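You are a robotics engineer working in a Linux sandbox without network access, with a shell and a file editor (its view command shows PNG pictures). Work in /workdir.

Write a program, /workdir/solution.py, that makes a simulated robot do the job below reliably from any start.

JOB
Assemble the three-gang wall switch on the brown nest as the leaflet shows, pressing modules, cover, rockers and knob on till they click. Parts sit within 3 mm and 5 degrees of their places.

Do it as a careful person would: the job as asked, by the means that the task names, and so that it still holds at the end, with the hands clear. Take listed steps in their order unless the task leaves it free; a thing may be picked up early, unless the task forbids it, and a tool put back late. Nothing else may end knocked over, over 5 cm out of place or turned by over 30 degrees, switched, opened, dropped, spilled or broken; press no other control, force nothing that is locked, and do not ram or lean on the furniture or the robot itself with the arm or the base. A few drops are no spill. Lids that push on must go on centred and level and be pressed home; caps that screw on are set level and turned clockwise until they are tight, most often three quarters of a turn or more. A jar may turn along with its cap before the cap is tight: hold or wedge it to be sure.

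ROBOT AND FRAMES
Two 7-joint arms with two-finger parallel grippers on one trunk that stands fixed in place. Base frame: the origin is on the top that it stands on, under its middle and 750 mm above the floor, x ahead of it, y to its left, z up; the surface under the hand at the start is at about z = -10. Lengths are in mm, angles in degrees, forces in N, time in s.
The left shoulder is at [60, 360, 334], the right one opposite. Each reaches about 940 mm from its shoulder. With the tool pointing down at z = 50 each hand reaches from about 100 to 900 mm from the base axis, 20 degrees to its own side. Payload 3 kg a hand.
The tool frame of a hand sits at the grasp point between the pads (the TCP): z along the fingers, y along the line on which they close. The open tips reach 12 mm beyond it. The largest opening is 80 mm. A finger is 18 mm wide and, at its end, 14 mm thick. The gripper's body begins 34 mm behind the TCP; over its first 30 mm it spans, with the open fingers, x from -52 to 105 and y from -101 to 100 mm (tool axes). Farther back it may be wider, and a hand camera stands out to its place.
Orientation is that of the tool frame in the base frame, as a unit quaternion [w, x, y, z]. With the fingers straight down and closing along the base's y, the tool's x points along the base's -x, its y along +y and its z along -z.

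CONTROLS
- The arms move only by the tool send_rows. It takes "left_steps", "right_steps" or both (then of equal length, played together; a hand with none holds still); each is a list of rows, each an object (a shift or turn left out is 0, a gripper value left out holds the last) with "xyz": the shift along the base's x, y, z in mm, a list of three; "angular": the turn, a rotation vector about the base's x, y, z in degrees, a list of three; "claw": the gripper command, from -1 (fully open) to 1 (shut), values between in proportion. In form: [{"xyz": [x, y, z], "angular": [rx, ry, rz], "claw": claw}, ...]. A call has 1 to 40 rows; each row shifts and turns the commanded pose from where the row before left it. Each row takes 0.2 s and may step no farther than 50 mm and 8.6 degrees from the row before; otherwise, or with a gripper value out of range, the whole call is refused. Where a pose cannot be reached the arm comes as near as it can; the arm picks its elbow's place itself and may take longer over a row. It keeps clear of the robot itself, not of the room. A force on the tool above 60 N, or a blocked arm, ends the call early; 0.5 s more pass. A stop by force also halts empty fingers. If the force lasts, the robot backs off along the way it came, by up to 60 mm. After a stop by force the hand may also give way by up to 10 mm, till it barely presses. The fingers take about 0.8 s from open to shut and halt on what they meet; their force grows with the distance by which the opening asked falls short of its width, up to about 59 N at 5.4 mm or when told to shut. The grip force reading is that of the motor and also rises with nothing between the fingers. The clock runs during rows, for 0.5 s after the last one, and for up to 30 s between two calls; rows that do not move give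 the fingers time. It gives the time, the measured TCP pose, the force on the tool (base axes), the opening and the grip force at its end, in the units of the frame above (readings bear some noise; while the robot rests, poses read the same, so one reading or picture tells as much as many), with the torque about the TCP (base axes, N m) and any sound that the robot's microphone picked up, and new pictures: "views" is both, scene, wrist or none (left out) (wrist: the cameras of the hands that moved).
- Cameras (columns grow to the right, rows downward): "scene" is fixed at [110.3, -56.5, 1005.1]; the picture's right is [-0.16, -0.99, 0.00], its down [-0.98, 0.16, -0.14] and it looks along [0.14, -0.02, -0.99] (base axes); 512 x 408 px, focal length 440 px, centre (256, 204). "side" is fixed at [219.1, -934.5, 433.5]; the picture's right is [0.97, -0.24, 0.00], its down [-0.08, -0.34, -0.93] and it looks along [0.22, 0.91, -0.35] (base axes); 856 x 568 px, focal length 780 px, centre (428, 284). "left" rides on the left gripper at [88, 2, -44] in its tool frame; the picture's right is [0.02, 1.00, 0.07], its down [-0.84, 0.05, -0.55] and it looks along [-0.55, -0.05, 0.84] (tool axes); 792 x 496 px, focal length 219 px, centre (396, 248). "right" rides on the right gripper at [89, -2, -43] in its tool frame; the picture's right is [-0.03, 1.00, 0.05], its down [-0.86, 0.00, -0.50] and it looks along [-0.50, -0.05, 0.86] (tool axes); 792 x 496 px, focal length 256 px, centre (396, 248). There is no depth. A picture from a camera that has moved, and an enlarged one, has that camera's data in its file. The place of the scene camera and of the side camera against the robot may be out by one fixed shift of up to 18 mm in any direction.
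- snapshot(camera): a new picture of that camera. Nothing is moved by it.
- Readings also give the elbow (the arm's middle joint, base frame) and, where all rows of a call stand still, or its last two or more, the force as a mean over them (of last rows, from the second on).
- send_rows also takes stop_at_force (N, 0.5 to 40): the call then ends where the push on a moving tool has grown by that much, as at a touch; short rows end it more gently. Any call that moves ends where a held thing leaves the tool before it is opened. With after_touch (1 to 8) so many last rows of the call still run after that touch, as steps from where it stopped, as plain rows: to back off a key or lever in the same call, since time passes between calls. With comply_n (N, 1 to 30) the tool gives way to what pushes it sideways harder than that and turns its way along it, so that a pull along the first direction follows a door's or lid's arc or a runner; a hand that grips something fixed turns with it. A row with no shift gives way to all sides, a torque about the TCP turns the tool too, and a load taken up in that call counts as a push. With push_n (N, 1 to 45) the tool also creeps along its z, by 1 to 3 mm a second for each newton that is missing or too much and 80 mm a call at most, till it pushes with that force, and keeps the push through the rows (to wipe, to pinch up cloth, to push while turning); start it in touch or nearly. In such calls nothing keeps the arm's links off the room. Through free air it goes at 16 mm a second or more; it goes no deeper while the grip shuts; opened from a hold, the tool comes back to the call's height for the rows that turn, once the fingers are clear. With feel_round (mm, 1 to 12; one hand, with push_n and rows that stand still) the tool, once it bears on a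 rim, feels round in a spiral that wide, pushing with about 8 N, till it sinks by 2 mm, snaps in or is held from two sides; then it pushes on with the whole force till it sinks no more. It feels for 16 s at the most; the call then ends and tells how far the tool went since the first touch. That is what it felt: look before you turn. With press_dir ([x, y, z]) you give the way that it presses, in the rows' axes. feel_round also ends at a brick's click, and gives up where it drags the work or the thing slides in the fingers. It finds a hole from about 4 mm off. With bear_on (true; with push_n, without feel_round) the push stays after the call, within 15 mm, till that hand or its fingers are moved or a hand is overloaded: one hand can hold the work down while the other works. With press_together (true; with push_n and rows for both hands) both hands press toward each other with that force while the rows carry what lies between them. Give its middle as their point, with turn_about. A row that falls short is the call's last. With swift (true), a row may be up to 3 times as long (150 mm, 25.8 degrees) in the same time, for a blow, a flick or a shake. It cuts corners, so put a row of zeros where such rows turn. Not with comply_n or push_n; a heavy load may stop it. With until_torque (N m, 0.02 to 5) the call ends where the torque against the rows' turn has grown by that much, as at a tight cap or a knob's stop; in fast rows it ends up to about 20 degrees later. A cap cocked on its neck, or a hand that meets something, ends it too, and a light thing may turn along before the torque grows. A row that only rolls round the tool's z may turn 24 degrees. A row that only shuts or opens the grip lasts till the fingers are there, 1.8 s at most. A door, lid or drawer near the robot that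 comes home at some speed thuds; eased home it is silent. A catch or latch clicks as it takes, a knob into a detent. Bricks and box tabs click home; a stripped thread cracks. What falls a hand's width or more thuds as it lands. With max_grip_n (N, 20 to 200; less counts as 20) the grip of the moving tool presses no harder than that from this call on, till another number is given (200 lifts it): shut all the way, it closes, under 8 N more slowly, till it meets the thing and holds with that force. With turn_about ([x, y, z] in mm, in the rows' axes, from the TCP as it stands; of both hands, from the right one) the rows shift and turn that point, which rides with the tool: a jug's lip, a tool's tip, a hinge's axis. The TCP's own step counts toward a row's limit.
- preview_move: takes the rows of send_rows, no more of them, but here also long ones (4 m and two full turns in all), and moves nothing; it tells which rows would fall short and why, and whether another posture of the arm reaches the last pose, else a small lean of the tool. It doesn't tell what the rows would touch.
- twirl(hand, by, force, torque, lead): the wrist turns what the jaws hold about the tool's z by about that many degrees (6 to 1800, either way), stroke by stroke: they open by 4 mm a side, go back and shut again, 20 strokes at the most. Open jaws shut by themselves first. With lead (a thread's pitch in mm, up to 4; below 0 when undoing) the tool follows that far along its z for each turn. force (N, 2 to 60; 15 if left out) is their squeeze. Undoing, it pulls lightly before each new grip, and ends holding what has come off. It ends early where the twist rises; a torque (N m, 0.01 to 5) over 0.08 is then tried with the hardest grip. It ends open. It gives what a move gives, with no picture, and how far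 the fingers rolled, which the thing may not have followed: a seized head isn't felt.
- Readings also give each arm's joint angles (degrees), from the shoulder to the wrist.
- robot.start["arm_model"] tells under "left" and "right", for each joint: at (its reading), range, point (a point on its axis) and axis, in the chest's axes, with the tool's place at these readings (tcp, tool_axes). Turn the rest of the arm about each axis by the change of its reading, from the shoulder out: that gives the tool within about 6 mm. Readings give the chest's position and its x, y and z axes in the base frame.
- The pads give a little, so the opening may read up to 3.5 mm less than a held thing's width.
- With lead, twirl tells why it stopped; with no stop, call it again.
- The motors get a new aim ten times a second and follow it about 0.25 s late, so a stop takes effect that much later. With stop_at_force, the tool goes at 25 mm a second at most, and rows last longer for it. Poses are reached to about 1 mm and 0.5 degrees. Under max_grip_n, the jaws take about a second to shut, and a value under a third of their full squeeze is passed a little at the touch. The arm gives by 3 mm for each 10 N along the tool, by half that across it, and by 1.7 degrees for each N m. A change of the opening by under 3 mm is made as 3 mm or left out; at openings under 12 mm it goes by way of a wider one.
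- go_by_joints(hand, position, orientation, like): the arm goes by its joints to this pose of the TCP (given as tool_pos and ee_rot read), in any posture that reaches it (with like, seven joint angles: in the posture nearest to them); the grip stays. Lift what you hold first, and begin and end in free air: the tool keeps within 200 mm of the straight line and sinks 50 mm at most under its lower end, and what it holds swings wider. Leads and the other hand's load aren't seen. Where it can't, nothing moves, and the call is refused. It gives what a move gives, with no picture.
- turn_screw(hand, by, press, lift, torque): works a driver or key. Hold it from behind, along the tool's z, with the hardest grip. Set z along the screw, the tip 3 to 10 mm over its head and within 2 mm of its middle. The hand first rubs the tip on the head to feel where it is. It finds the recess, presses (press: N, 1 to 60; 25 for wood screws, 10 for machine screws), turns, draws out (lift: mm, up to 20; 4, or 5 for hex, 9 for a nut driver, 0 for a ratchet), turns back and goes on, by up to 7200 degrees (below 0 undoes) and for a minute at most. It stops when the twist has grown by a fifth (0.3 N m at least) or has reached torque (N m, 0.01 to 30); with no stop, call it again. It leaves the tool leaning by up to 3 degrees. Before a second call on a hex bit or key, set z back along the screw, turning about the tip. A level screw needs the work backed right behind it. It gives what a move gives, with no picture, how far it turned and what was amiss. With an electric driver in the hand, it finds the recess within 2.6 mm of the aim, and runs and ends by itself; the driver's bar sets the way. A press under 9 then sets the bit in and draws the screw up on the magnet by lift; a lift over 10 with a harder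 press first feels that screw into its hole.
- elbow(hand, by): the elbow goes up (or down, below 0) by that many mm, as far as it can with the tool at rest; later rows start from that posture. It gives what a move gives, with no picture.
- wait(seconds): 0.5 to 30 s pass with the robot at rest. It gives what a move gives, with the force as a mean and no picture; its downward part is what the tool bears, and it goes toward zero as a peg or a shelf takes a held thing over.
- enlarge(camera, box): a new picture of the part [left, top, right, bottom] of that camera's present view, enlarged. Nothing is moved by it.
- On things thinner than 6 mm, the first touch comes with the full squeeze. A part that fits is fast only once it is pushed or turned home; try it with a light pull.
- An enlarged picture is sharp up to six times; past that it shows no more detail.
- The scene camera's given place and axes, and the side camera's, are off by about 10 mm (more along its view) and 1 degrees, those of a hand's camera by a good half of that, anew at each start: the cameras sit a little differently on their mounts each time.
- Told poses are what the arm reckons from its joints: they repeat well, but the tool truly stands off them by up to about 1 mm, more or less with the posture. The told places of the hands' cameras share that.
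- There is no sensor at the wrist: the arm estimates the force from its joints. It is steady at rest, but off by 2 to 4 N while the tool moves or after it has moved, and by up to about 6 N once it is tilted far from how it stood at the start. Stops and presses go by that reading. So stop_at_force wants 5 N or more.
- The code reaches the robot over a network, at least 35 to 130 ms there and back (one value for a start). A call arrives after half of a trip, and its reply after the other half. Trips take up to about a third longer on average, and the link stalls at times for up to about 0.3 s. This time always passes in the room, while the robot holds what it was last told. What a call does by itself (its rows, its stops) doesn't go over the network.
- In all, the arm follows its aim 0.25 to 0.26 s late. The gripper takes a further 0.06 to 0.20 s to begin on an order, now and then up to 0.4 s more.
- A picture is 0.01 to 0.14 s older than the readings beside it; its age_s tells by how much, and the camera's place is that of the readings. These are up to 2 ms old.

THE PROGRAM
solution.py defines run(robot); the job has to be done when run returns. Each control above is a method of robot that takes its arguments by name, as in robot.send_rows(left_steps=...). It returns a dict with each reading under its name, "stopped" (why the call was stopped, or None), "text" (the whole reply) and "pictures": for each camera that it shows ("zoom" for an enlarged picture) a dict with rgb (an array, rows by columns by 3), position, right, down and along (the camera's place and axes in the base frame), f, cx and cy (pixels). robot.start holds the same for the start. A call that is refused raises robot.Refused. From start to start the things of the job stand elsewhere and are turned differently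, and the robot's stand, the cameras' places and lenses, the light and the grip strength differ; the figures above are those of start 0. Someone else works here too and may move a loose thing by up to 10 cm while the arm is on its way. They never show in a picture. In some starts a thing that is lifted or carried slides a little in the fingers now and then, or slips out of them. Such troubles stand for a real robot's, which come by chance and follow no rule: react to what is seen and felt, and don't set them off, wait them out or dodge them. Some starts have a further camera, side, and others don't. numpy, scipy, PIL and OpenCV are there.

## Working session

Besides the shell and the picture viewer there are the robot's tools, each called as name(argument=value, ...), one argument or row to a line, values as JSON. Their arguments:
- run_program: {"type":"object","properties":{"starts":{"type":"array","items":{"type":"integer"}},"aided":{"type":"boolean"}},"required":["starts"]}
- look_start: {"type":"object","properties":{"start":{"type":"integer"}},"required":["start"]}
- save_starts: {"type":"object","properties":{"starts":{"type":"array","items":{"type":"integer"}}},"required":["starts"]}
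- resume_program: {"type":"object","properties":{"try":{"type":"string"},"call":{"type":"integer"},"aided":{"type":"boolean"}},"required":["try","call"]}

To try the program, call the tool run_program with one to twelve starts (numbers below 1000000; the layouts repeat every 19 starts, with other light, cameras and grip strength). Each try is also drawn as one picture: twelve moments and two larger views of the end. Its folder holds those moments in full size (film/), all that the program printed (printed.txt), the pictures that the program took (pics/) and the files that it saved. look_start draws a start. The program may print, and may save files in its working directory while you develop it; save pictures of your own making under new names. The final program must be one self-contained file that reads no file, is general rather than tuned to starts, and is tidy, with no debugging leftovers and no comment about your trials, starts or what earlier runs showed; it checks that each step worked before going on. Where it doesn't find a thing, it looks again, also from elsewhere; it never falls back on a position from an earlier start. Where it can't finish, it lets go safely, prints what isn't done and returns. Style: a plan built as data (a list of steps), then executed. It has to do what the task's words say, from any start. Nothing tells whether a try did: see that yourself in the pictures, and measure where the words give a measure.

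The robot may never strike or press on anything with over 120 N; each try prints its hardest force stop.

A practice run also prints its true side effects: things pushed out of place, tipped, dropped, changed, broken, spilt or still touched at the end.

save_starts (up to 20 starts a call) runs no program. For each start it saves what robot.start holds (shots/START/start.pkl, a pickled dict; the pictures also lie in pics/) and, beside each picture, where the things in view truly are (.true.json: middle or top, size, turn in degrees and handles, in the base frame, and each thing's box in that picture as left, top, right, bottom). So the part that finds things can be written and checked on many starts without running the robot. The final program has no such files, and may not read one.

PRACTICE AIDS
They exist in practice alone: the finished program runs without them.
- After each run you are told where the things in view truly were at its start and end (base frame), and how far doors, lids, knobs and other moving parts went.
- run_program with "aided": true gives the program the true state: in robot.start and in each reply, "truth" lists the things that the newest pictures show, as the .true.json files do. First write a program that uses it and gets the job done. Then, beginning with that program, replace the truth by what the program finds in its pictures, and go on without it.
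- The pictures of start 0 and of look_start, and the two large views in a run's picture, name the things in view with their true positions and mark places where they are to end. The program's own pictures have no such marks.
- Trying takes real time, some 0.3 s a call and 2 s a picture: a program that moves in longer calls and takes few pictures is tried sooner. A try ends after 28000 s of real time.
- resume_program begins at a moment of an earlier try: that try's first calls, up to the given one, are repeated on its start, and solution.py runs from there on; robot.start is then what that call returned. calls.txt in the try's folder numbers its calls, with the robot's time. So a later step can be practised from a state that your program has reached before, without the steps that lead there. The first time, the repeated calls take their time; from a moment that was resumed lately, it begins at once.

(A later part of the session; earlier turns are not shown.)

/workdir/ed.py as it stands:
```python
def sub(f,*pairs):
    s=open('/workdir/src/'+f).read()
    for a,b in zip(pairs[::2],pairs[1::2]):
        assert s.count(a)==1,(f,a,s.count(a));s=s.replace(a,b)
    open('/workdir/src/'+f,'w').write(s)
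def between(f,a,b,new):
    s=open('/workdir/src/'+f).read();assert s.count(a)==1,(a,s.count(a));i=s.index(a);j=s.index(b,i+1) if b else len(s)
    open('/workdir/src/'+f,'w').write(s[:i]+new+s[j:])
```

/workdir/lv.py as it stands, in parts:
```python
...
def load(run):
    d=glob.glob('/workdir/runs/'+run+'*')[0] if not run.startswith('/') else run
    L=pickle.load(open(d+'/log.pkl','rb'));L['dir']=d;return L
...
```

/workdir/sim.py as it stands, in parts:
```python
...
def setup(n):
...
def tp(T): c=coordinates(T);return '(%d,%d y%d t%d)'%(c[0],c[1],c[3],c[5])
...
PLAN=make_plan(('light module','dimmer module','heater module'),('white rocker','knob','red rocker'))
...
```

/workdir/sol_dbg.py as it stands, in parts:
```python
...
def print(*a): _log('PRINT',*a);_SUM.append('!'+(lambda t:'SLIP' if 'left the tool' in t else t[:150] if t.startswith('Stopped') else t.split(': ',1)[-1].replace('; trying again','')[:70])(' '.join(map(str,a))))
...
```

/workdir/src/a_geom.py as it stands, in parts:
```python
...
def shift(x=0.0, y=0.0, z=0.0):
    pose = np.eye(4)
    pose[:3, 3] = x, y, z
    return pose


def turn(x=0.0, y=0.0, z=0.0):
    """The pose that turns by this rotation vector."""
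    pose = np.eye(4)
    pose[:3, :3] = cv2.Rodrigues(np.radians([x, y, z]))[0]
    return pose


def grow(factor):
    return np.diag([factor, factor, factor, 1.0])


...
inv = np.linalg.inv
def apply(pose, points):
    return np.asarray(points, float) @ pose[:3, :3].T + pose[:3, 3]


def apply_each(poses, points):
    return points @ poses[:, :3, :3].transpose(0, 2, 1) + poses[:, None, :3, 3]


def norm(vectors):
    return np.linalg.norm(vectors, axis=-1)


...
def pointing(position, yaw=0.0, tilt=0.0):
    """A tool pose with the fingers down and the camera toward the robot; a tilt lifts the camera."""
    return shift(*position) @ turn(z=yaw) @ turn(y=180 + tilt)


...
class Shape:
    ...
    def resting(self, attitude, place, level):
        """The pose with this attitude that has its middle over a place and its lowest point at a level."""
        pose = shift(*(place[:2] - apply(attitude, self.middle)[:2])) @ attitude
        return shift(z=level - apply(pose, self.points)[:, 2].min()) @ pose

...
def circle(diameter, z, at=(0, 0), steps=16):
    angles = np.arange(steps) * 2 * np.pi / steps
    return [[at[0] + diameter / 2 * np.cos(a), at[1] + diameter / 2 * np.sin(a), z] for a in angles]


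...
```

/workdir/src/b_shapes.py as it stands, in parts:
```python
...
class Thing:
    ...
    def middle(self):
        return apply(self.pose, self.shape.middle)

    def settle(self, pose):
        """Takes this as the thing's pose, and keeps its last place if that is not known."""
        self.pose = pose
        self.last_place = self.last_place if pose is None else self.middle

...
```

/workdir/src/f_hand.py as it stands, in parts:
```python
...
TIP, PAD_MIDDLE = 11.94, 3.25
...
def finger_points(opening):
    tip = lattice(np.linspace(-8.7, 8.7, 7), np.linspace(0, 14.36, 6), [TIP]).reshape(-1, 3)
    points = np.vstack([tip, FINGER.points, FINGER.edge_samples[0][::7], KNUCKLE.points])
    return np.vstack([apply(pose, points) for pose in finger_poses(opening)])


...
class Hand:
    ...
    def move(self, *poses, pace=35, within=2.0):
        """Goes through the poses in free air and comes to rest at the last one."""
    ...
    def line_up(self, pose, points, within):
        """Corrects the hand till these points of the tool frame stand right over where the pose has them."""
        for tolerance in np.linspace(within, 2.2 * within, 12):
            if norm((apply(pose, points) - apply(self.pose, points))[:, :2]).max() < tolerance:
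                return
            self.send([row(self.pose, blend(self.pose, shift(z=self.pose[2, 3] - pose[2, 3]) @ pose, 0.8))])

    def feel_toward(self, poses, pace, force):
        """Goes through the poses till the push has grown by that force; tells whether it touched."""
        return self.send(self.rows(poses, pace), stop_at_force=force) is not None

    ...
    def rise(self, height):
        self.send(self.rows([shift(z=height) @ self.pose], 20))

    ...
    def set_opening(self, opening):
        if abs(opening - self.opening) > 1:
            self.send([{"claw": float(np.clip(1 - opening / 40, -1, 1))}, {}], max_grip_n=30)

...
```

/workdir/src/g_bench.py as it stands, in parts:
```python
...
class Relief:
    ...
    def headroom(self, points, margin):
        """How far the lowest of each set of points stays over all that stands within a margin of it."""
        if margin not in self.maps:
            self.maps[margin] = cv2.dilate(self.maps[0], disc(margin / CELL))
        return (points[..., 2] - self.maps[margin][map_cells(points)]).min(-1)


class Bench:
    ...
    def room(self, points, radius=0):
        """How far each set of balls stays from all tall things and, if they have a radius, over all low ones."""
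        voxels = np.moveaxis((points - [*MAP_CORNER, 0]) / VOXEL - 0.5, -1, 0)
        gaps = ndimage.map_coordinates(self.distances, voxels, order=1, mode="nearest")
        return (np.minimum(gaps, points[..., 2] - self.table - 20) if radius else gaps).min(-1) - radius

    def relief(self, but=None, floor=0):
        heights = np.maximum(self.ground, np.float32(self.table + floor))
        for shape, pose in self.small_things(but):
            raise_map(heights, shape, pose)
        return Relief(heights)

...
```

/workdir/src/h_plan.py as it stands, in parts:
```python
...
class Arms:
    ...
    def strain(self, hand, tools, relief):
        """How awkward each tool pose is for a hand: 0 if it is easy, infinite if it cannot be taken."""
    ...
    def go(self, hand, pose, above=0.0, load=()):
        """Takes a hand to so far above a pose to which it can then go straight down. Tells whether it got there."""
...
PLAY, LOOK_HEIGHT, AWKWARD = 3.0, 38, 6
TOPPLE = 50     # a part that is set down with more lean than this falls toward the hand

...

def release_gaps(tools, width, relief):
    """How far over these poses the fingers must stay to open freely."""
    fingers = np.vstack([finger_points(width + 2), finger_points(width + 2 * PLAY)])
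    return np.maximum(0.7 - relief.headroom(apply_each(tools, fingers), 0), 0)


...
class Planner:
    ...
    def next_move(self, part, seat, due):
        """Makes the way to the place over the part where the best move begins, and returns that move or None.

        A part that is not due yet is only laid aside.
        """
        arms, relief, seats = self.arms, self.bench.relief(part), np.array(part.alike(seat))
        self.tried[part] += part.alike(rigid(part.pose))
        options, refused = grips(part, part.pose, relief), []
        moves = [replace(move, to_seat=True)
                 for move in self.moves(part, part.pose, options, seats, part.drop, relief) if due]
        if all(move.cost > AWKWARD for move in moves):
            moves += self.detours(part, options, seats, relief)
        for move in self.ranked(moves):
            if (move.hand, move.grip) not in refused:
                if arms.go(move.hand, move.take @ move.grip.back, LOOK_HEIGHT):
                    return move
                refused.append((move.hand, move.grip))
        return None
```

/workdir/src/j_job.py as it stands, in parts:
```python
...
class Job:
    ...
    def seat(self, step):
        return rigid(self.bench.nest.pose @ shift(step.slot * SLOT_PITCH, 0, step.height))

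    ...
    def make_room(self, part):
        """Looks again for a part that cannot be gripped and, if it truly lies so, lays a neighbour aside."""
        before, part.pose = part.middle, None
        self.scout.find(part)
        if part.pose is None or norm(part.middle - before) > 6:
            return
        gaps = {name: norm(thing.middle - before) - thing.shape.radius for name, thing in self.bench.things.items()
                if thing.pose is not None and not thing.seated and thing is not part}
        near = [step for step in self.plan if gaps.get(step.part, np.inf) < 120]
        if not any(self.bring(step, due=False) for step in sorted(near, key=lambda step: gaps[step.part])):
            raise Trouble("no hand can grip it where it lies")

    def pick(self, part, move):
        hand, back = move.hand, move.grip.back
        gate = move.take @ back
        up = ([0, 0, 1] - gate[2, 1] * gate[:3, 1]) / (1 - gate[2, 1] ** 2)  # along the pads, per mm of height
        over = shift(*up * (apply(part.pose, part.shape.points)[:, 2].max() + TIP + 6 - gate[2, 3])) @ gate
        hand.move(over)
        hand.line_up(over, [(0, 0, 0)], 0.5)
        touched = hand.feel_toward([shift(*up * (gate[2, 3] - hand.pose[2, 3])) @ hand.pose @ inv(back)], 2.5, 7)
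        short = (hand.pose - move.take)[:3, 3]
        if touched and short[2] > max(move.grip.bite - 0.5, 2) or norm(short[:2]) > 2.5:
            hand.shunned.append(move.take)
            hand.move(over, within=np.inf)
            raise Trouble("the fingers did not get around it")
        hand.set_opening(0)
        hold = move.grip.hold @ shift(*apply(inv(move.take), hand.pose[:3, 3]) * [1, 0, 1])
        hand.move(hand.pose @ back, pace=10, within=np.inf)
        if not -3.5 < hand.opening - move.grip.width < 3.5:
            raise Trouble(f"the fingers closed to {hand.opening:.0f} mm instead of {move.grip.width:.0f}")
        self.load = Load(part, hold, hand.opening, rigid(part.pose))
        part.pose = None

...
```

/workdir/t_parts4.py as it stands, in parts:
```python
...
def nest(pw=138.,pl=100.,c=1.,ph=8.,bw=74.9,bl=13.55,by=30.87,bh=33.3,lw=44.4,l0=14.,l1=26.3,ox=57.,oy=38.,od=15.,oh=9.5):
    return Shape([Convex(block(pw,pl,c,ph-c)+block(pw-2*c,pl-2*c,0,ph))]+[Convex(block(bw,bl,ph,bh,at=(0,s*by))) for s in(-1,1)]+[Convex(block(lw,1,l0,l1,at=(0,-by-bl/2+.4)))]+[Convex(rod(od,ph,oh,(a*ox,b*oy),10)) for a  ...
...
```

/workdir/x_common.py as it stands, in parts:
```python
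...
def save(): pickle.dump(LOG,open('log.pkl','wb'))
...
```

run_program(
  starts=[551002,570010,589007,608008,627003,646013],
)

```text
start 551002: the program ran to its end; ended at 716 s after 588 calls; force stops 0; side effects: none; picture: runs/111_start551002/film.png
truly, at the start (base frame, mm): grid frame middle [235.0, 166.0, 7.0], turned -95.0 degrees; light switch module middle [464.0, -96.0, 4.0], turned -48.0 degrees; dimmer module middle [440.0, -320.0, 4.0], turned 154.0 degrees; heater switch module middle [383.0, -50.0, 4.0], turned 165.0 degrees; cover frame middle [375.0, 156.0, -2.0], turned 9.0 degrees; white rocker middle [220.0, -210.0, -3.0], turned 159.0 degrees; red rocker middle [160.0, -57.0, -3.0], turned 92.0 degrees; dimmer knob middle [204.0, -92.0, 0.0], turned 69.0 degrees; switch leaflet middle [601.0, 22.0, 117.0], turned -87.0 degrees; boxed wall switch middle [650.0, -406.0, 88.0], turned -41.0 degrees; boxed wall switch middle [651.0, -405.0, 50.0], turned -44.0 degrees; boxed wall switch middle [652.0, -403.0, 12.0], turned -47.0 degrees; switch bench bin middle [533.0, 394.0, 23.0], turned -43.0 degrees
truly, at the end (base frame, mm): grid frame middle [304.0, 5.0, 28.0], turned -87.0 degrees; light switch module middle [303.0, 27.0, 26.0], turned 93.0 degrees; dimmer module middle [304.0, 5.0, 32.0], turned 93.0 degrees; heater switch module middle [305.0, -17.0, 26.0], turned -87.0 degrees; cover frame middle [304.0, 5.0, 32.0], turned 93.0 degrees; white rocker middle [303.0, 27.0, 40.0], turned 93.0 degrees; red rocker middle [305.0, -17.0, 40.0], turned 93.0 degrees; dimmer knob middle [304.0, 5.0, 47.0], turned 79.0 degrees
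ldh wkr table -6.6 size 0.965 grid:R dimm:R snap13 heat:L snap12 ligh:L~ ligh:R snap11 cove:R snap2 red :L snap9 whit:L snap10 knob:L snap21 344MB | 640 s

start 570010: the program ran to its end; ended at 852 s after 641 calls; force stops 0; side effects: none; picture: runs/111_start570010/film.png
truly, at the start (base frame, mm): grid frame middle [261.0, 87.0, 8.0], turned -92.0 degrees; heater switch module middle [406.0, -258.0, 4.0], turned -28.0 degrees; dimmer module middle [288.0, -179.0, 4.0], turned 41.0 degrees; light switch module middle [241.0, -71.0, 4.0], turned 96.0 degrees; cover frame middle [168.0, 20.0, -1.0], turned -130.0 degrees; white rocker middle [366.0, -421.0, -2.0], turned 62.0 degrees; red rocker middle [290.0, -350.0, -2.0], turned -8.0 degrees; dimmer knob middle [121.0, -151.0, 0.0], turned -142.0 degrees; switch leaflet middle [568.0, -142.0, 132.0], turned -96.0 degrees; boxed wall switch middle [642.0, -512.0, 90.0], turned -148.0 degrees; boxed wall switch middle [643.0, -514.0, 51.0], turned -151.0 degrees; switch bench bin middle [600.0, 278.0, 24.0], turned -89.0 degrees; boxed wall switch middle [644.0, -515.0, 13.0], turned -154.0 degrees
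truly, at the end (base frame, mm): grid frame middle [313.0, -85.0, 29.0], turned -93.0 degrees; heater switch module middle [315.0, -63.0, 27.0], turned 87.0 degrees; dimmer module middle [314.0, -85.0, 32.0], turned 87.0 degrees; light switch module middle [313.0, -107.0, 27.0], turned -93.0 degrees; cover frame middle [313.0, -85.0, 33.0], turned -93.0 degrees; white rocker middle [315.0, -63.0, 40.0], turned 87.0 degrees; red rocker middle [313.0, -107.0, 40.0], turned -93.0 degrees; dimmer knob middle [314.0, -85.0, 48.0], turned -156.0 degrees
hdl wkr table -6.6 size 0.961 grid:R dimm:R~ dimm:R snap6 ligh:R~ ligh:L snap2 !it is not where it was heat:R snap4 cove:R snap14 red :L snap33 whit:R snap39 knob:L snap16 345MB | 792 s

start 589007: the program ran to its end; ended at 777 s after 606 calls; force stops 0; side effects: none; picture: runs/111_start589007/film.png
truly, at the start (base frame, mm): grid frame middle [284.0, 61.0, 13.0], turned -96.0 degrees; light switch module middle [420.0, -28.0, 9.0], turned 10.0 degrees; dimmer module middle [331.0, -298.0, 9.0], turned -157.0 degrees; heater switch module middle [220.0, -386.0, 9.0], turned -112.0 degrees; cover frame middle [416.0, 76.0, 4.0], turned -65.0 degrees; white rocker middle [238.0, -259.0, 3.0], turned -86.0 degrees; red rocker middle [296.0, -445.0, 3.0], turned 115.0 degrees; dimmer knob middle [151.0, -204.0, 5.0], turned 14.0 degrees; boxed wall switch middle [564.0, -558.0, 91.0], turned -145.0 degrees; switch leaflet middle [615.0, -137.0, 140.0], turned -94.0 degrees; boxed wall switch middle [565.0, -560.0, 54.0], turned -148.0 degrees; boxed wall switch middle [566.0, -561.0, 17.0], turned -151.0 degrees; switch bench bin middle [661.0, 272.0, 29.0], turned -79.0 degrees
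truly, at the end (base frame, mm): grid frame middle [326.0, -115.0, 34.0], turned -96.0 degrees; light switch module middle [329.0, -93.0, 32.0], turned 84.0 degrees; dimmer module middle [326.0, -115.0, 38.0], turned -96.0 degrees; heater switch module middle [324.0, -136.0, 32.0], turned -96.0 degrees; cover frame middle [326.0, -115.0, 38.0], turned -96.0 degrees; white rocker middle [329.0, -93.0, 45.0], turned -96.0 degrees; red rocker middle [324.0, -136.0, 45.0], turned -96.0 degrees; dimmer knob middle [326.0, -115.0, 54.0], turned 26.0 degrees; boxed wall switch middle [564.0, -558.0, 91.0], turned -145.0 degrees
ldh wkr table -1.3 size 0.960 grid:L dimm:L snap8 heat:R~ heat:L snap4 ligh:R snap6 cove:R snap18 red :R snap5 whit:L snap11 nogox3 knob:L snap3 357MB | 681 s

start 608008: the program ran to its end; ended at 829 s after 584 calls; force stops 0; side effects: none; picture: runs/111_start608008/film.png
truly, at the start (base frame, mm): grid frame middle [290.0, 150.0, 13.0], turned -87.0 degrees; light switch module middle [255.0, -178.0, 9.0], turned -3.0 degrees; dimmer module middle [378.0, -241.0, 9.0], turned -113.0 degrees; heater switch module middle [282.0, -325.0, 9.0], turned -123.0 degrees; cover frame middle [419.0, 130.0, 4.0], turned -128.0 degrees; white rocker middle [447.0, -90.0, 3.0], turned -71.0 degrees; red rocker middle [433.0, -368.0, 3.0], turned 64.0 degrees; dimmer knob middle [217.0, -58.0, 5.0], turned 29.0 degrees; boxed wall switch middle [655.0, -386.0, 92.0], turned -99.0 degrees; boxed wall switch middle [657.0, -386.0, 54.0], turned -102.0 degrees; switch leaflet middle [649.0, -31.0, 141.0], turned -89.0 degrees; boxed wall switch middle [659.0, -386.0, 17.0], turned -105.0 degrees; switch bench bin middle [636.0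, 350.0, 29.0], turned -88.0 degrees
truly, at the end (base frame, mm): grid frame middle [358.0, -17.0, 33.0], turned -87.0 degrees; light switch module middle [358.0, 4.0, 31.0], turned 93.0 degrees; dimmer module middle [359.0, -17.0, 36.0], turned 93.0 degrees; heater switch module middle [359.0, -39.0, 31.0], turned -87.0 degrees; cover frame middle [358.0, -17.0, 37.0], turned -87.0 degrees; white rocker middle [358.0, 4.0, 44.0], turned -88.0 degrees; red rocker middle [359.0, -39.0, 44.0], turned 93.0 degrees; dimmer knob middle [359.0, -17.0, 52.0], turned 61.0 degrees
ldh wkr table -0.6 size 0.937 grid:R dimm:R snap19 heat:L snap24 ligh:L~ ligh:R snap19 cove:R snap40 red :R snap2 whit:R snap4 knob:R snap10 339MB | 853 s

start 627003: the program ran to its end; ended at 774 s after 610 calls; force stops 0; side effects: none; picture: runs/111_start627003/film.png
truly, at the start (base frame, mm): grid frame middle [285.0, 180.0, 5.0], turned -89.0 degrees; light switch module middle [385.0, -210.0, 1.0], turned -162.0 degrees; dimmer module middle [267.0, -181.0, 1.0], turned 14.0 degrees; heater switch module middle [359.0, -117.0, 1.0], turned -12.0 degrees; cover frame middle [179.0, 111.0, -4.0], turned -116.0 degrees; white rocker middle [432.0, -143.0, -5.0], turned 162.0 degrees; red rocker middle [271.0, -374.0, -5.0], turned -48.0 degrees; dimmer knob middle [165.0, -208.0, -2.0], turned 32.0 degrees; boxed wall switch middle [676.0, -408.0, 93.0], turned -128.0 degrees; switch leaflet middle [644.0, 2.0, 123.0], turned -86.0 degrees; boxed wall switch middle [678.0, -410.0, 52.0], turned -131.0 degrees; boxed wall switch middle [679.0, -411.0, 11.0], turned -134.0 degrees; switch bench bin middle [623.0, 368.0, 21.0], turned -79.0 degrees
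truly, at the end (base frame, mm): grid frame middle [347.0, 11.0, 25.0], turned -89.0 degrees; light switch module middle [347.0, 32.0, 23.0], turned 91.0 degrees; dimmer module middle [348.0, 11.0, 28.0], turned -90.0 degrees; heater switch module middle [348.0, -11.0, 23.0], turned -90.0 degrees; cover frame middle [347.0, 11.0, 29.0], turned -89.0 degrees; white rocker middle [347.0, 32.0, 36.0], turned 91.0 degrees; red rocker middle [348.0, -11.0, 36.0], turned 90.0 degrees; dimmer knob middle [348.0, 11.0, 43.0], turned 35.0 degrees
ldh wkr table -9.0 size 0.927 grid:R dimm:L~ dimm:L snap15 heat:L snap13 ligh:R snap13 cove:R snap18 nogox2 red :R !SLIP red :R snap25 whit:R snap41 nogox3 knob:L snap22 354MB | 748 s

start 646013: the program ran to its end; ended at 944 s after 767 calls; force stops 0; side effects: none; picture: runs/111_start646013/film.png
truly, at the start (base frame, mm): grid frame middle [286.0, 156.0, 10.0], turned -90.0 degrees; light switch module middle [372.0, -311.0, 6.0], turned -39.0 degrees; dimmer module middle [240.0, -113.0, 7.0], turned 45.0 degrees; heater switch module middle [149.0, 141.0, 6.0], turned -162.0 degrees; cover frame middle [427.0, 142.0, 1.0], turned -102.0 degrees; white rocker middle [397.0, -179.0, 0.0], turned 108.0 degrees; red rocker middle [184.0, -13.0, 0.0], turned -34.0 degrees; dimmer knob middle [249.0, -264.0, 3.0], turned 102.0 degrees; switch bench bin middle [590.0, 381.0, 26.0], turned -109.0 degrees; switch leaflet middle [639.0, 44.0, 119.0], turned -94.0 degrees; boxed wall switch middle [645.0, -346.0, 86.0], turned -72.0 degrees; boxed wall switch middle [647.0, -346.0, 50.0], turned -75.0 degrees; boxed wall switch middle [649.0, -345.0, 14.0], turned -78.0 degrees; switch bench bin middle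 [648.0, 585.0, 26.0], turned -77.0 degrees
truly, at the end (base frame, mm): grid frame middle [346.0, -14.0, 31.0], turned -90.0 degrees; light switch module middle [346.0, 9.0, 29.0], turned 90.0 degrees; dimmer module middle [346.0, -14.0, 35.0], turned -90.0 degrees; heater switch module middle [346.0, -36.0, 29.0], turned -90.0 degrees; cover frame middle [346.0, -14.0, 35.0], turned -90.0 degrees; white rocker middle [346.0, 9.0, 43.0], turned 90.0 degrees; red rocker middle [346.0, -36.0, 43.0], turned -90.0 degrees; dimmer knob middle [346.0, -14.0, 51.0], turned 107.0 degrees
ldh wkr table -4.0 size 0.973 grid:L !it is not where it was dimm:L snap12 nogox2 heat:R snap18 ligh:R snap17 cove:R snap8 red :R snap12 whit:R snap13 knob:L snap26 357MB | 905 s
```

```bash
cd /workdir && python3 -c "
from PIL import Image
a=Image.open('runs/111_start608008/film.png').crop((0,600,1280,1000));b=Image.open('runs/083_start33/film.png').crop((0,600,1280,1000))
c=Image.new('RGB',(1280,400));c.paste(a.crop((0,0,640,400)),(0,0));c.paste(b.crop((0,0,640,400)),(640,0));c.save('v/l.png')"; cat t24.py; cut -c1-300 runs/083_start33/printed.txt | tail -3; sed -n 150,213p src/b_shapes.py
```

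```text
from sim import *
def one(n):
    job=setup(n);b=job.bench;rng=np.random.default_rng(n);res=[]
    for step in PLAN:
        part=b.things[step.part];P=part.pose;relief=b.relief(part)
        for k in range(10 if step.part!='grid frame' else 0):
            a=rng.uniform(0,2*np.pi);d=rng.uniform(40,100)
            pose=shift(d*np.cos(a),d*np.sin(a))@nudge(P,np.array([0,0,0,0,0,rng.uniform(-20,20),0]))
            pts=apply(pose,part.shape.edge_samples[0]);pts[:,2]=b.table+.5
            if relief.headroom(pts,10)<0 or any(p.heights(T,pts[:,:2]).max()>-30 for p,T in b.plates): continue
            G=grips(part,pose,relief);takes=rigid(pose)@np.reshape([g.hold for g in G],(-1,4,4))
            ok=bool(G) and any(np.isfinite(job.arms.strain(h,takes,relief)).any() for h in job.arms.hands)
            res.append((n,step.part,pose,ok))
        part.pose=job.seat(step)@grow(b.size);part.seated=True
    return res
if __name__=='__main__':
    from multiprocessing import Pool
    R=sum(Pool(2).map(one,range(19)),[]);pickle.dump(R,open('t24.pkl','wb'))
    print(len(R),sum(not r[3] for r in R))
    for r in R:
        if not r[3]: print(r[0],r[1],r[2][:2,3].round(),end=' | ')
ldh wkr table -1.4 size 0.967 grid:L !it is not where it was !no hand can grip it where it liesx23 !Stopped because the dimmer module could not be fitted. Not fitted: cover frame, dimmer module, heater module, light module, red rocker, knob, white ro 348MB | 990 s
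    def middle(self):
        return apply(self.pose, self.shape.middle)

    def settle(self, pose):
        """Takes this as the thing's pose, and keeps its last place if that is not known."""
        self.pose = pose
        self.last_place = self.last_place if pose is None else self.middle

    def differ(self, pose, other):
        """How far the thing's corners lie apart in two poses, as far as that shows."""
        return norm(apply(self.nearest_alike(pose, other), self.shape.points) - apply(other, self.shape.points)).max()

    def alike(self, pose):
        return [pose @ turn(z=360 * k / self.folds) for k in range(self.folds)]

    def nearest_alike(self, pose, other):
        """Of the poses that look the same as the given one, the nearest to another."""
        spin = heading(inv(pose)[:3, :3] @ other[:3, 0])
        return pose @ turn(z=spin if self.folds > 2 else round(spin / 180) * 180)


def make_things():
    x, y, z = np.eye(3)
    faces = ((0, 0), (0, 87), (0, 180), (87, 0))

    def module(name, shape, badge, top, width, rests, pushes):
        pinches = (Pinch((0, 0, 4), y, 47.7, 11),
                   *(Pinch((0, along, 6), x, width, 3.5, 1 + abs(along) / 4) for along in (0, -13, 13)),
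                   *(Pinch((0, side * 13, (top - 18.2) / 2), z, top + 18.2, 9, 2) for side in (-1, 1)))
        return Thing(name, shape, badge, rests, pinches, pushes, drop=11.5)

    def rocker(colour):
        pinches = (Pinch((0, 0, 4.4), y, 47.8, 3.4),
                   *(Pinch((0, along, 4.4), x, 22.5, 3.4, 1 + abs(along) / 4) for along in (0, -14, 14, -21, 21)))
        return Thing(f"{colour} rocker", rocker_shape(colour), (colour,), faces, pinches,
                     (Push(0, 14), Push(90, 0)), drop=6, leans=(28, 40))

    on_switch = (Push(0, 10), Push(90, 0), Push(90, 0, 4.5))
    grid_pinches = (Pinch((0, 0, 2.4), x, 24.25, 8),
                    *(Pinch((0, side * 30.8, 2.4), y, 18.1, 8, 3) for side in (-1, 1)))
    cover_pinches = (*(Pinch((along, side * 33.7, 8), y, 18.6, 2, abs(along) / 7)
                       for side in (-1, 1) for along in (0, -20, 20)),
                     *(Pinch((side * 38.8, 0, 8), x, 8.4, 2, 0.5) for side in (-1, 1)))
    knob_pinches = (*(Pinch((0, 0, 7), turn(z=yaw)[:3, 1], 21.05, 5.5) for yaw in range(0, 180, 30)),
                    *(Pinch(apply(turn(z=yaw), (2.5, 0, 11)), turn(z=yaw)[:3, 1], 21.05, 3.5, 10, (58,), 22)
                      for yaw in range(0, 360, 3)))
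    things = (
        Thing("nest", nest_shape(), ("steel", "brown"), folds=1, leeway=(4, 4, 0, 0, 0, 10, 7)),
        Thing("cover frame", cover_shape(), ("tan",), faces[::2], cover_pinches,
              (Push(0, 54), Push(90, 72)), drop=11, leans=(68, 74)),
        Thing("grid frame", grid_shape(), ("grey", "steel"), faces[:1], grid_pinches,
              (Push(0, 52, 14),), drop=0.5, folds=1, levels=(0, STAND_TOP), leeway=(4, 4, 3, 0, 0, 10, 0)),
        module("dimmer module", dimmer_shape(), ("blue", "white"), 9.3, 22.3, faces + ((0, 135),),
               (Push(0, 15), Push(90, 11))),
        module("heater module", switch_shape("orange"), ("orange",), 8.75, 18.9, faces, on_switch),
        module("light module", switch_shape("black"), ("black", "grey"), 8.75, 18.9, faces, on_switch),
        rocker("red"),
        Thing("knob", knob_shape(), ("tan", "white"), faces[:3], knob_pinches,
              (Push(0, 0), Push(90, 0)), drop=3, folds=12, leans=(28, 40)),
        rocker("white"),
    )
    return {thing.name: thing for thing in things}
```

View /workdir/v/l.png

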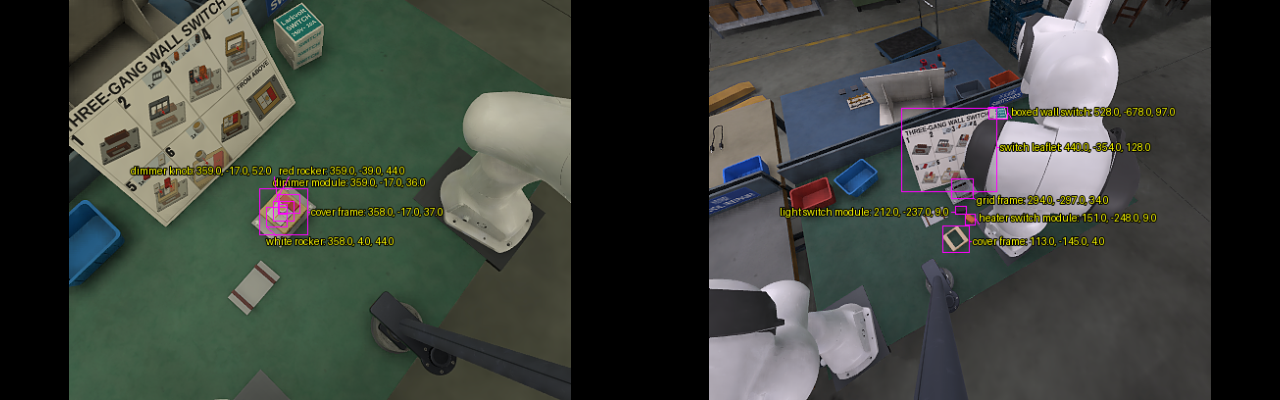

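```bash
cd /workdir && sed -n 5,127p src/h_plan.py; sed -n '/def free_spots/,$p' src/g_bench.py; sed -n '/^def setup/,/^def /p' sim.py | head -30
```

```text
def crowding(room):
    return np.where(room > 5, 2 * np.clip(1 - room / 35, 0, 1) ** 2, np.inf)


class Arms:
    """Both hands, of which one works while the other is parked."""

    def __init__(self, link):
        self.left, self.right = self.hands = [Hand(link, side) for side in ("left", "right")]
        self.bench = Bench(self.hands)
        self.active = self.right

    def clearance(self, hand, points, radius=0):
        """How far each set of balls on an arm stays from the things on the bench and from the other arm."""
        other = self.left if hand is self.right else self.right
        gaps = cdist(other.parked_arm, points.reshape(-1, 3)).min(0).reshape(points.shape[:-1]).min(-1)
        return np.minimum(self.bench.room(points, radius), gaps - ARM_BERTH - radius)

    def stances(self, hand, tools):
        """Postures for these tool poses, the index of each one's pose, and how awkward each is."""
        postures, indices = hand.chain.solve(tools)
        _, balls, hinges = hand.chain.bulk(postures)
        cramp = 4 * (np.clip(1 - hand.chain.margins(postures) / 18, 0, 1) ** 2).sum(1)
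        twist = 1.5 * hinges[:, 2] ** 2 + np.where(np.abs(postures[:, 4]) < 95, (postures[:, 4] / 120) ** 2, np.inf)
        return postures, indices, cramp + twist + crowding(self.clearance(hand, balls, ARM_RADIUS))

    def strain(self, hand, tools, relief):
        """How awkward each tool pose is for a hand: 0 if it is easy, infinite if it cannot be taken."""
        costs, body = np.full(len(tools), np.inf), apply_each(tools, HAND_POINTS)
        headroom = relief.headroom(body, 6)
        free = np.flatnonzero(headroom > 1)
        _, indices, efforts = self.stances(hand, tools[free])
        np.minimum.at(costs, free[indices], efforts)
        costs[free] += crowding(self.clearance(hand, body[free])) + np.maximum(7 - headroom[free], 0)
        for pose in hand.shunned:
            costs += 6 * (np.abs((tools - pose) * [60, 60, 60, 1]).max((1, 2)) < 10)
        return costs

    def room(self, hand, postures, body=HAND_POINTS):
        tools, balls, _ = hand.chain.bulk(postures)
        return np.minimum(self.clearance(hand, apply_each(tools, body)), self.clearance(hand, balls, ARM_RADIUS))

    def ladder(self, hand, posture, least):
        """The postures through which an arm passes as its tool goes straight up, from the least height on."""
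        rungs, tool = [], hand.chain.tool_at(posture)
        room = min(self.room(hand, posture[None])[0] - 3, 5)
        for height in (0, 18, 36, 55, 80, 110, 145, 185, 230, 280, 330):
            options = hand.chain.follow(posture, shift(z=least + height) @ tool)
            posture = next((each for each in options if self.room(hand, each[None])[0] >= room), None)
            if posture is None:
                break
            rungs.append(tuple(posture))
        return rungs

    def way(self, hand, start, pose, above, tips, lift=0):
        """Postures between which the arm can swing, from straight over a posture to straight over a pose; or None.

        tips: points on the fingers and on what they hold.
        """
        relief, body = self.bench.relief(floor=UNSEEN), np.vstack([HAND_POINTS, tips])

        @cache
        def free(a, b):
            span = np.abs(np.subtract(a, b)).max()
            postures = np.linspace(a, b, int(span / 2.5) + 3)
            tools = hand.chain.state(postures)[0]
            path = tools[:, :3, 3]
            stray = norm(path[:, None] - np.linspace(path[0], path[-1], 20)).min(1).max()
            arch = np.minimum(8 + span * (0.5 - np.abs(np.linspace(-0.5, 0.5, len(path)))), 35)
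            if stray > 180 or path[:, 2].min() < path[[0, -1], 2].min() - 40:
                return False
            room = self.room(hand, postures, body)
            return (np.all(relief.headroom(apply_each(tools, body), 10) > arch)
                    and np.all(room > np.minimum(arch + room[[0, -1]].min() - 14, 18)))

        goals, _, efforts = self.stances(hand, pose[None])
        ups, random = self.ladder(hand, start, lift), np.random.default_rng(0)
        for goal in goals[np.argsort(efforts)[:np.isfinite(efforts).sum()][:12:3]]:
            ends = sorted(itertools.product(enumerate(ups), enumerate(self.ladder(hand, goal, max(above, lift)))),
                          key=lambda pair: pair[0][0] + pair[1][0])
            easy = [((each[0] + each[2]).clip(-99, 99), -20, 0, 130, 0, 70, each[6]) for each in (start, goal)]
            others = random.normal((start + goal + sum(np.array(easy))) / 4, 25, (30, 7))
            others = map(tuple, others[hand.chain.margins(others).min(1) > 5])
            for stops, ((_, up), (_, down)) in itertools.product(((), *zip(easy), easy, *zip(others)), ends):
                if all(itertools.starmap(free, itertools.pairwise((up, *stops, down)))):
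                    return np.array([up, *stops, down])
        return None

    def go(self, hand, pose, above=0.0, load=()):
        """Takes a hand to so far above a pose to which it can then go straight down. Tells whether it got there."""
        tips = np.vstack([finger_points(hand.opening), *load])
        for lift in (0, 80):
            way = self.way(hand, hand.reading("joint angles"), pose, above, tips, lift)
            if way is None:
                break
            if hand is not self.active:
                self.park()
                self.active = hand
            if hand.swing(way, 90 if load else 300) and hand.can_reach(pose):
                hand.move(shift(z=above) @ pose)
                return True
        hand.shunned.append(pose)
        return False

    def park(self):
        """Takes the working hand out of the way. If it is hemmed in, it first goes back the way it came."""
        hand, trail = self.active, self.active.trail[-4:]
        while not self.go(hand, hand.parking):
            if not trail:
                raise Trouble(f"the {hand.side} hand finds no way out")
            hand.hop(hand.reading("joint angles"), trail.pop(), 300)

    def go_to_any(self, poses, costs=0.0, above=0.0):
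        """Takes the handiest hand to so far above the best of these poses and returns that pose's index."""
        relief = self.bench.relief()
        table = np.array([self.strain(hand, np.reshape(poses, (-1, 4, 4)), relief) + 1.5 * (hand is not self.active)
                          + costs + [apart(hand.pose, pose) / 400 for pose in poses] for hand in self.hands])
        for side, index in zip(*np.unravel_index(np.argsort(table, None)[:8], table.shape)):
            if np.isfinite(table[side, index]) and self.go(self.hands[side], poses[index], above):
                return index
        raise Trouble("neither hand can get there")

    def free_spots(self, part, count):
        """Some places on the bare mat, between the part and the nest, where it can be set down."""
        rise = self.relief(part).maps[0][::COARSE, ::COARSE] - self.table
        room = VOXEL * ndimage.distance_transform_edt(rise < 1)
        cost = (0.15 * norm(COARSE_PLACES - part.last_place[:2]) + 0.2 * norm(COARSE_PLACES - self.nest.middle[:2])
                + 0.2 * norm(COARSE_PLACES - HANDY) + 1.5 * np.maximum(220 - self.distances[..., 15], 0))
        cost[room < part.shape.radius + 32] = np.inf
        spots = []
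        while len(spots) < count and np.isfinite(cost.min()):
            spots.append(COARSE_PLACES[np.unravel_index(cost.argmin(), cost.shape)])
            cost[norm(COARSE_PLACES - spots[-1]) < 130] = np.inf
        return spots


def setup(n):
    st=pickle.load(open(f'/workdir/shots/{n}/start.pkl','rb'));rb=FakeRobot(st);job=Job(rb);rb.bind(job.arms.hands);b=job.bench
    T=truth(n);g={t['name']:t for t in T};gr=g['grid frame'];b.size=g['cover frame']['size'][0]/86;b.table=g['cover frame']['foot_top_z'][0]
    for k,v in NAMES.items():
        t=g[k];th=b.things[v];att=turn(z=t['yaw']+180)@turn(y=t['tilt'])@grow(b.size)
        th.pose=th.shape.resting(att,np.array(t['centre']),b.table+12*b.size*(v=='grid frame'));th.last_place=th.middle
    b.stand.pose=b.things['grid frame'].pose@shift(z=-12)
    b.nest.pose=shift(*gr['centre'][:2],b.table)@turn(z=gr['yaw'])@shift(171,61,0)@grow(b.size);b.nest.last_place=b.nest.middle
    lf=g['switch leaflet'];b.leaflet.pose=b.leaflet.shape.resting(turn(z=lf['yaw'])@grow(lf['size'][0]/420),np.array(lf['centre']),b.table+3)@shift(y=-20)
    b.bare[:]=True
    for t in T:
        if t['name'] in('boxed wall switch','switch bench bin'): 
            H=np.zeros(MAP_PLACES.shape[:2],np.float32);raise_map(H,Shape([box(*[(-x/2-8,x/2+8) for x in t['size'][:2]],(0,135))]),shift(*t['centre'][:2],b.table)@turn(z=t['yaw']));b.bare&=H[::4,::4]<1
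    b.map_ground()
    for h in job.arms.hands: h.move(pointing(h.shoulder+[340,0,46],0,0),h.parking)
    return job
def tp(T): c=coordinates(T);return '(%d,%d y%d t%d)'%(c[0],c[1],c[3],c[5])
```

```bash
cd /workdir && grep "judge.*dimmer" runs/083_start33/debug.txt | grep fit | tail -1 | cut -c1-150; cat > t27.py <<'E'
from sim import *
import re
R=[r for r in pickle.load(open('t24.pkl','rb')) if not r[3]]
l=[l for l in open('runs/083_start33/debug.txt') if 'judge' in l and 'dimmer' in l and 'fit#' in l][-1]
m=re.search(r'\[(.*?)\] yaw(\S+) tilt(\S+)',l);p=np.array(m[1].split(),float)
R.append((14,'dimmer module',('at',p,float(m[2]),float(m[3])),False))
def case(r):
    n,name,pose,_=r;job=setup(n);b=job.bench;part=b.things[name]
    for step in PLAN:
        if step.part==name: break
        q=b.things[step.part];q.pose=job.seat(step)@grow(b.size);q.seated=True
    if isinstance(pose,tuple): pose=part.shape.resting(turn(z=pose[2])@turn(y=pose[3])@grow(b.size),pose[1],b.table)
    part.settle(pose);return job,b,part,step
def one(r):
    job,b,part,step=case(r);relief=b.relief(part);res=[]
    for roll in (0,12,24):
        tools=[]
        for yaw,tilt,s in itertools.product(range(0,360,10),(-20,0,20,40,55),{roll,-roll}):
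            tool=pointing(part.middle,yaw,tilt)@turn(x=s)@shift(z=-8)
            w=0 if part.shape.radius>40 else np.ptp(apply(inv(tool)@part.pose,part.shape.points)[:,1])+8
            tool=shift(z=1.5-relief.headroom(apply(tool,finger_points(w)),2))@tool
            if apply(tool,finger_points(w))[:,2].min()<b.table+3: tools.append(tool)
        tools=np.reshape(tools,(-1,4,4));res.append(int(sum(np.isfinite(job.arms.strain(h,tools,relief)).sum() for h in job.arms.hands)))
    return r[0],r[1],part.middle[:2].round(),res
if __name__=='__main__':
    from multiprocessing import Pool
    for x in Pool(2).map(one,R): print(*x)
E
OMP_NUM_THREADS=1 timeout 560 python3 t27.py
```

```text
 988 348M   judge recognise dimmer module v180 0.55 fit#1484 q0.59 [ 433.2 -612.1    9.6] yaw9.3 tilt87.0 d [-0.1  1.   0.2]
1 dimmer module [ 587. -268.] [0, 0, 4]
1 dimmer module [ 615. -234.] [0, 0, 0]
1 dimmer module [ 612. -269.] [0, 0, 0]
1 heater module [ 185. -371.] [1, 43, 19]
1 heater module [ 184. -345.] [2, 48, 24]
4 light module [-10. -87.] [5, 39, 36]
9 heater module [ 570. -205.] [26, 73, 96]
9 light module [  64. -233.] [5, 23, 9]
9 light module [  94. -237.] [7, 41, 19]
14 light module [ 188. -307.] [2, 5, 8]
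14 knob [ 194. -357.] [0, 0, 1]
14 knob [ 246. -406.] [1, 10, 10]
17 knob [ 594. -285.] [0, 0, 0]
14 dimmer module [ 433. -612.] [7, 36, 26]
```

```bash
cd /workdir && grep -n "^def circle" -A4 src/*.py; grep -n "def room" -A8 src/g_bench.py; grep -n "def headroom" -A8 src/*.py; python3 - <<'E'
from ed import *
sub('h_plan.py','''def release_gaps(''','''def catches(part, relief):
    """Tool poses at any angle that have the fingers on both sides of a lying part, each with its opening."""
    points = apply(part.pose, part.shape.points)
    for yaw, tilt, roll in itertools.product(range(0, 360, 10), (0, 20, -20, 40, 55), (0, 12, -12, 24, -24)):
        opening = np.ptp(apply(turn(z=-yaw), points)[:, 1]) / np.cos(np.radians(roll)) + 3 * PLAY
        tool = pointing(part.middle, yaw) @ turn(x=roll) @ turn(y=tilt) @ shift(z=4 - TIP)
        tool = shift(z=1.5 - relief.headroom(apply(tool, finger_points(opening)), 2)) @ tool
        tips = apply(tool, [(0, side * opening / 2, TIP) for side in (-1, 1)])
        if opening < 80 and tips[:, 2].max() < points[:, 2].max() - 2:
            yield tool, opening


def release_gaps(''','''                refused.append((move.hand, move.grip))
        return None
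''','''                refused.append((move.hand, move.grip))
        return None

    def way_out(self, part):
        """Makes the way to where a hand can catch a hemmed-in part and slide it farther from tall things.

        Returns the tool's pose and opening for the catch and the shift to make, or None.
        """
        arms, relief, ways = self.arms, self.bench.relief(part), np.array([(0, 0, 0), *circle(140, 0)])
        rooms = self.bench.room((part.middle + ways + [0, 0, 80])[:, None], 0)
        options = [(arms.strain(hand, tool[None], relief)[0] + opening / 10 + 5 * abs(tool[2, 1]), hand, tool, opening)
                   for tool, opening in catches(part, relief) for hand in arms.hands if rooms[0] < HEMMED_IN]
        for cost, hand, tool, opening in sorted(options, key=lambda option: option[0])[:12]:
            points = np.vstack([apply(part.pose, part.shape.points), apply(tool, finger_points(opening))])
            paths = [np.array([shift(*way * share + [0, 0, 3]) for share in (0.25, 0.5, 0.75, 1)])
                     for way in ways[np.argsort(-rooms)[:np.sum(rooms > rooms[0])]]]
            free = [path[-1] for path in paths if relief.headroom(apply_each(path, points), 2).min() > 1
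                    and np.isfinite(cost + arms.strain(hand, path @ tool, relief)).all()]
            if free and arms.go(hand, tool, LOOK_HEIGHT):
                return tool, opening, free[0]
        return None
''','''TOPPLE = 50 ''','''HEMMED_IN = 120     # tall things nearer to a part than this may be in the hand's way
TOPPLE = 50     ''')
sub('j_job.py','''if it truly lies so, lays a neighbour aside."""''','''if it truly lies so, draws it out or lays a neighbour aside."""''',
'''norm(part.middle - before) > 6:
''','''norm(part.middle - before) > 6 or self.draw_out(part):
''','''    def pick(self''','''    def draw_out(self, part):
        """Slides a part from between tall things into the open. Tells whether a hand could get at it."""
        way_out = self.planner.way_out(part)
        if way_out is None:
            return False
        hand, (tool, opening, slide) = self.arms.active, way_out
        hand.set_opening(opening)
        hand.line_up(tool, [(0, 0, 0)], 0.6)
        hand.feel_toward([tool], 2.5, 7)
        if hand.pose[2, 3] < tool[2, 3] + 3:
            hand.set_opening(0)
            hand.feel_toward([shift(z=3) @ tool, slide @ tool], 4, 9)
            hand.set_opening(opening)
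        hand.shunned.append(tool)
        part.pose, part.last_place = None, hand.pose[:3, 3]
        hand.rise(30)
        return True

    def pick(self''')
sub('j_job.py','''"""Looks again for a part that cannot be gripped and, if it truly lies so, draws it out or lays a neighbour aside."""''','''"""Looks again at a part that cannot be gripped; if it lies so, draws it out or lays a neighbour aside."""''')
E
sh mk.sh; cat src/*.py | awk 'length>120'; head -12 sim.py; cat > t28.py <<'E'
from t27 import *
import time
def two(r):
    job,b,part,step=case(r);t=time.time();log=[]
    for k in range(3):
        w=job.planner.way_out(part)
        if w is None: log.append('none');break
        tool,op,sl=w;h=job.arms.active;h.move(shift(z=30)@sl@tool);part.settle(shift(*sl[:2,3])@part.pose)
        log.append('%s %s w%.0f roll%.2f by %s'%(h.side,tp(tool),op,tool[2,1],sl[:2,3].round()))
        if job.planner.next_move(part,job.seat(step),True): log.append('GRIP');break
    return r[0],r[1],*log,'%.0fs'%(time.time()-t)
if __name__=='__main__':
    from multiprocessing import Pool
    for x in Pool(2).map(two,R): print(*x)
E
OMP_NUM_THREADS=1 timeout 560 python3 t28.py
```

```text
src/a_geom.py:196:def circle(diameter, z, at=(0, 0), steps=16):
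src/a_geom.py-197-    angles = np.arange(steps) * 2 * np.pi / steps
src/a_geom.py-198-    return [[at[0] + diameter / 2 * np.cos(a), at[1] + diameter / 2 * np.sin(a), z] for a in angles]
src/a_geom.py-199-
src/a_geom.py-200-
99:    def room(self, points, radius=0):
100-        """How far each set of balls stays from all tall things and, if they have a radius, over all low ones."""
101-        voxels = np.moveaxis((points - [*MAP_CORNER, 0]) / VOXEL - 0.5, -1, 0)
102-        gaps = ndimage.map_coordinates(self.distances, voxels, order=1, mode="nearest")
103-        return (np.minimum(gaps, points[..., 2] - self.table - 20) if radius else gaps).min(-1) - radius
104-
105-    def relief(self, but=None, floor=0):
106-        heights = np.maximum(self.ground, np.float32(self.table + floor))
107-        for shape, pose in self.small_things(but):
src/g_bench.py:31:    def headroom(self, points, margin):
src/g_bench.py-32-        """How far the lowest of each set of points stays over all that stands within a margin of it."""
src/g_bench.py-33-        if margin not in self.maps:
src/g_bench.py-34-            self.maps[margin] = cv2.dilate(self.maps[0], disc(margin / CELL))
src/g_bench.py-35-        return (points[..., 2] - self.maps[margin][map_cells(points)]).min(-1)
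src/g_bench.py-36-
src/g_bench.py-37-
src/g_bench.py-38-class Bench:
src/g_bench.py-39-    def __init__(self, hands):
"""kinematic stand-in for planner tests"""
from dev import *
import json
NAMES={'grid frame':'grid frame','light switch module':'light module','dimmer module':'dimmer module','heater switch module':'heater module','cover frame':'cover frame','white rocker':'white rocker','red rocker':'red rocker','dimmer knob':'knob'}
def truth(s):
    T={}
    for f in glob.glob(f'/workdir/shots/{s}/pics/*true*'):
        for t in json.load(open(f))['things'] or []: T[(t['name'],tuple(t['centre']))]=t
    return list(T.values())
class FakeRobot:
    class Refused(Exception): pass
    def __init__(s,start):multiprocessing.pool.RemoteTraceback: 
"""
Traceback (most recent call last):
  File "/workdir/t28.py", line 9, in two
    log.append('%s %s w%.0f roll%.2f by %s'%(h.side,tp(tool),op,tool[2,1],sl[:2,3].round()))
                                                    ~~^^^^^^
  File "/workdir/sim.py", line 46, in tp
    def tp(T): c=coordinates(T);return '(%d,%d y%d t%d)'%(c[0],c[1],c[3],c[5])
                 ^^^^^^^^^^^
NameError: name 'coordinates' is not defined
"""

The above exception was the direct cause of the following exception:

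Traceback (most recent call last):
  File "/workdir/t28.py", line 14, in <module>
    for x in Pool(2).map(two,R): print(*x)
             ~~~~~~~~~~~^^^^^^^
NameError: name 'coordinates' is not defined
```

```bash
cd /workdir && sed -i "s/h.side,tp(tool)/h.side[0],''/" t28.py && OMP_NUM_THREADS=1 timeout 560 python3 t28.py
```

```text
1 dimmer module none 1s
1 dimmer module none 1s
1 dimmer module none 0s
1 heater module l  w54 roll0.21 by [70.  0.] GRIP 6s
1 heater module l  w54 roll0.00 by [70.  0.] GRIP 7s
4 light module r  w47 roll0.00 by [-27. -65.] GRIP 13s
9 heater module l  w49 roll0.00 by [-65. -27.] GRIP 1s
9 light module l  w55 roll0.00 by [27. 65.] GRIP 7s
9 light module l  w52 roll0.00 by [27. 65.] GRIP 7s
14 light module l  w38 roll0.21 by [27. 65.] GRIP 6s
14 knob none 1s
14 knob none 0s
17 knob none 0s
14 dimmer module r  w51 roll0.00 by [-27. -65.] GRIP 5s
```

```bash
cd /workdir && python3 - <<'E'
from ed import *
between('h_plan.py','        arms, relief, ways = self.arms',None,'''        arms, bench, relief = self.arms, self.bench, self.bench.relief(part)
        ways = np.array([(0, 0, 0), *circle(140, 0)])
        rooms = bench.room((part.middle + ways + [0, 0, 80])[:, None])
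        if rooms[0] > HEMMED_IN:
            return None
        order = np.argsort(0.4 * norm(part.middle + ways - bench.nest.middle) - rooms)
        paths = [np.array([shift(*ways[index] * share + [0, 0, 3]) for share in (0.25, 0.5, 0.75, 1)])
                 for index in order if rooms[index] > rooms[0]]
        options = [(arms.strain(hand, tool[None], relief)[0] + opening / 10 + 5 * abs(tool[2, 1]), hand, tool, opening)
                   for tool, opening in catches(part, relief) for hand in arms.hands]
        for cost, hand, tool, opening in sorted(options, key=lambda option: option[0])[:12]:
            points = np.vstack([apply(part.pose, part.shape.points), apply(tool, finger_points(opening))])
            free = [path[-1] for path in paths if relief.headroom(apply_each(path, points), 2).min() > 1
                    and np.isfinite(cost + arms.strain(hand, path @ tool, relief)).all()]
            if free and arms.go(hand, tool, LOOK_HEIGHT):
                return tool, opening, free[0]
        return None


''')
E
sh mk.sh; cat src/*.py | awk 'length>120'; tail -c 200 src/h_plan.py | cat -A | tail -4; head -2 src/i_scout.py;  OMP_NUM_THREADS=1 timeout 560 python3 t28.py | grep -v "^[0-9]* [a-z ]* none"; python3 -c "print([(s,s%19) for s in (665000,684001,703004,722005,741006)])"
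```

```text
                return tool, opening, free[0]$
        return None$
$
$
# ----------------------------------------------------------------------------------------------
# Looking for things, and reading the leaflet
1 heater module l  w54 roll0.21 by [65. 27.] GRIP 6s
1 heater module l  w54 roll0.00 by [65. 27.] GRIP 6s
4 light module r  w47 roll0.00 by [-27. -65.] GRIP 12s
9 heater module l  w49 roll0.00 by [-70.   0.] GRIP 1s
9 light module l  w55 roll0.00 by [27. 65.] GRIP 6s
9 light module l  w52 roll0.00 by [27. 65.] GRIP 7s
14 light module l  w38 roll0.21 by [27. 65.] GRIP 6s
14 dimmer module r  w51 roll0.00 by [-27. -65.] GRIP 5s
[(665000, 0), (684001, 1), (703004, 4), (722005, 5), (741006, 6)]
```

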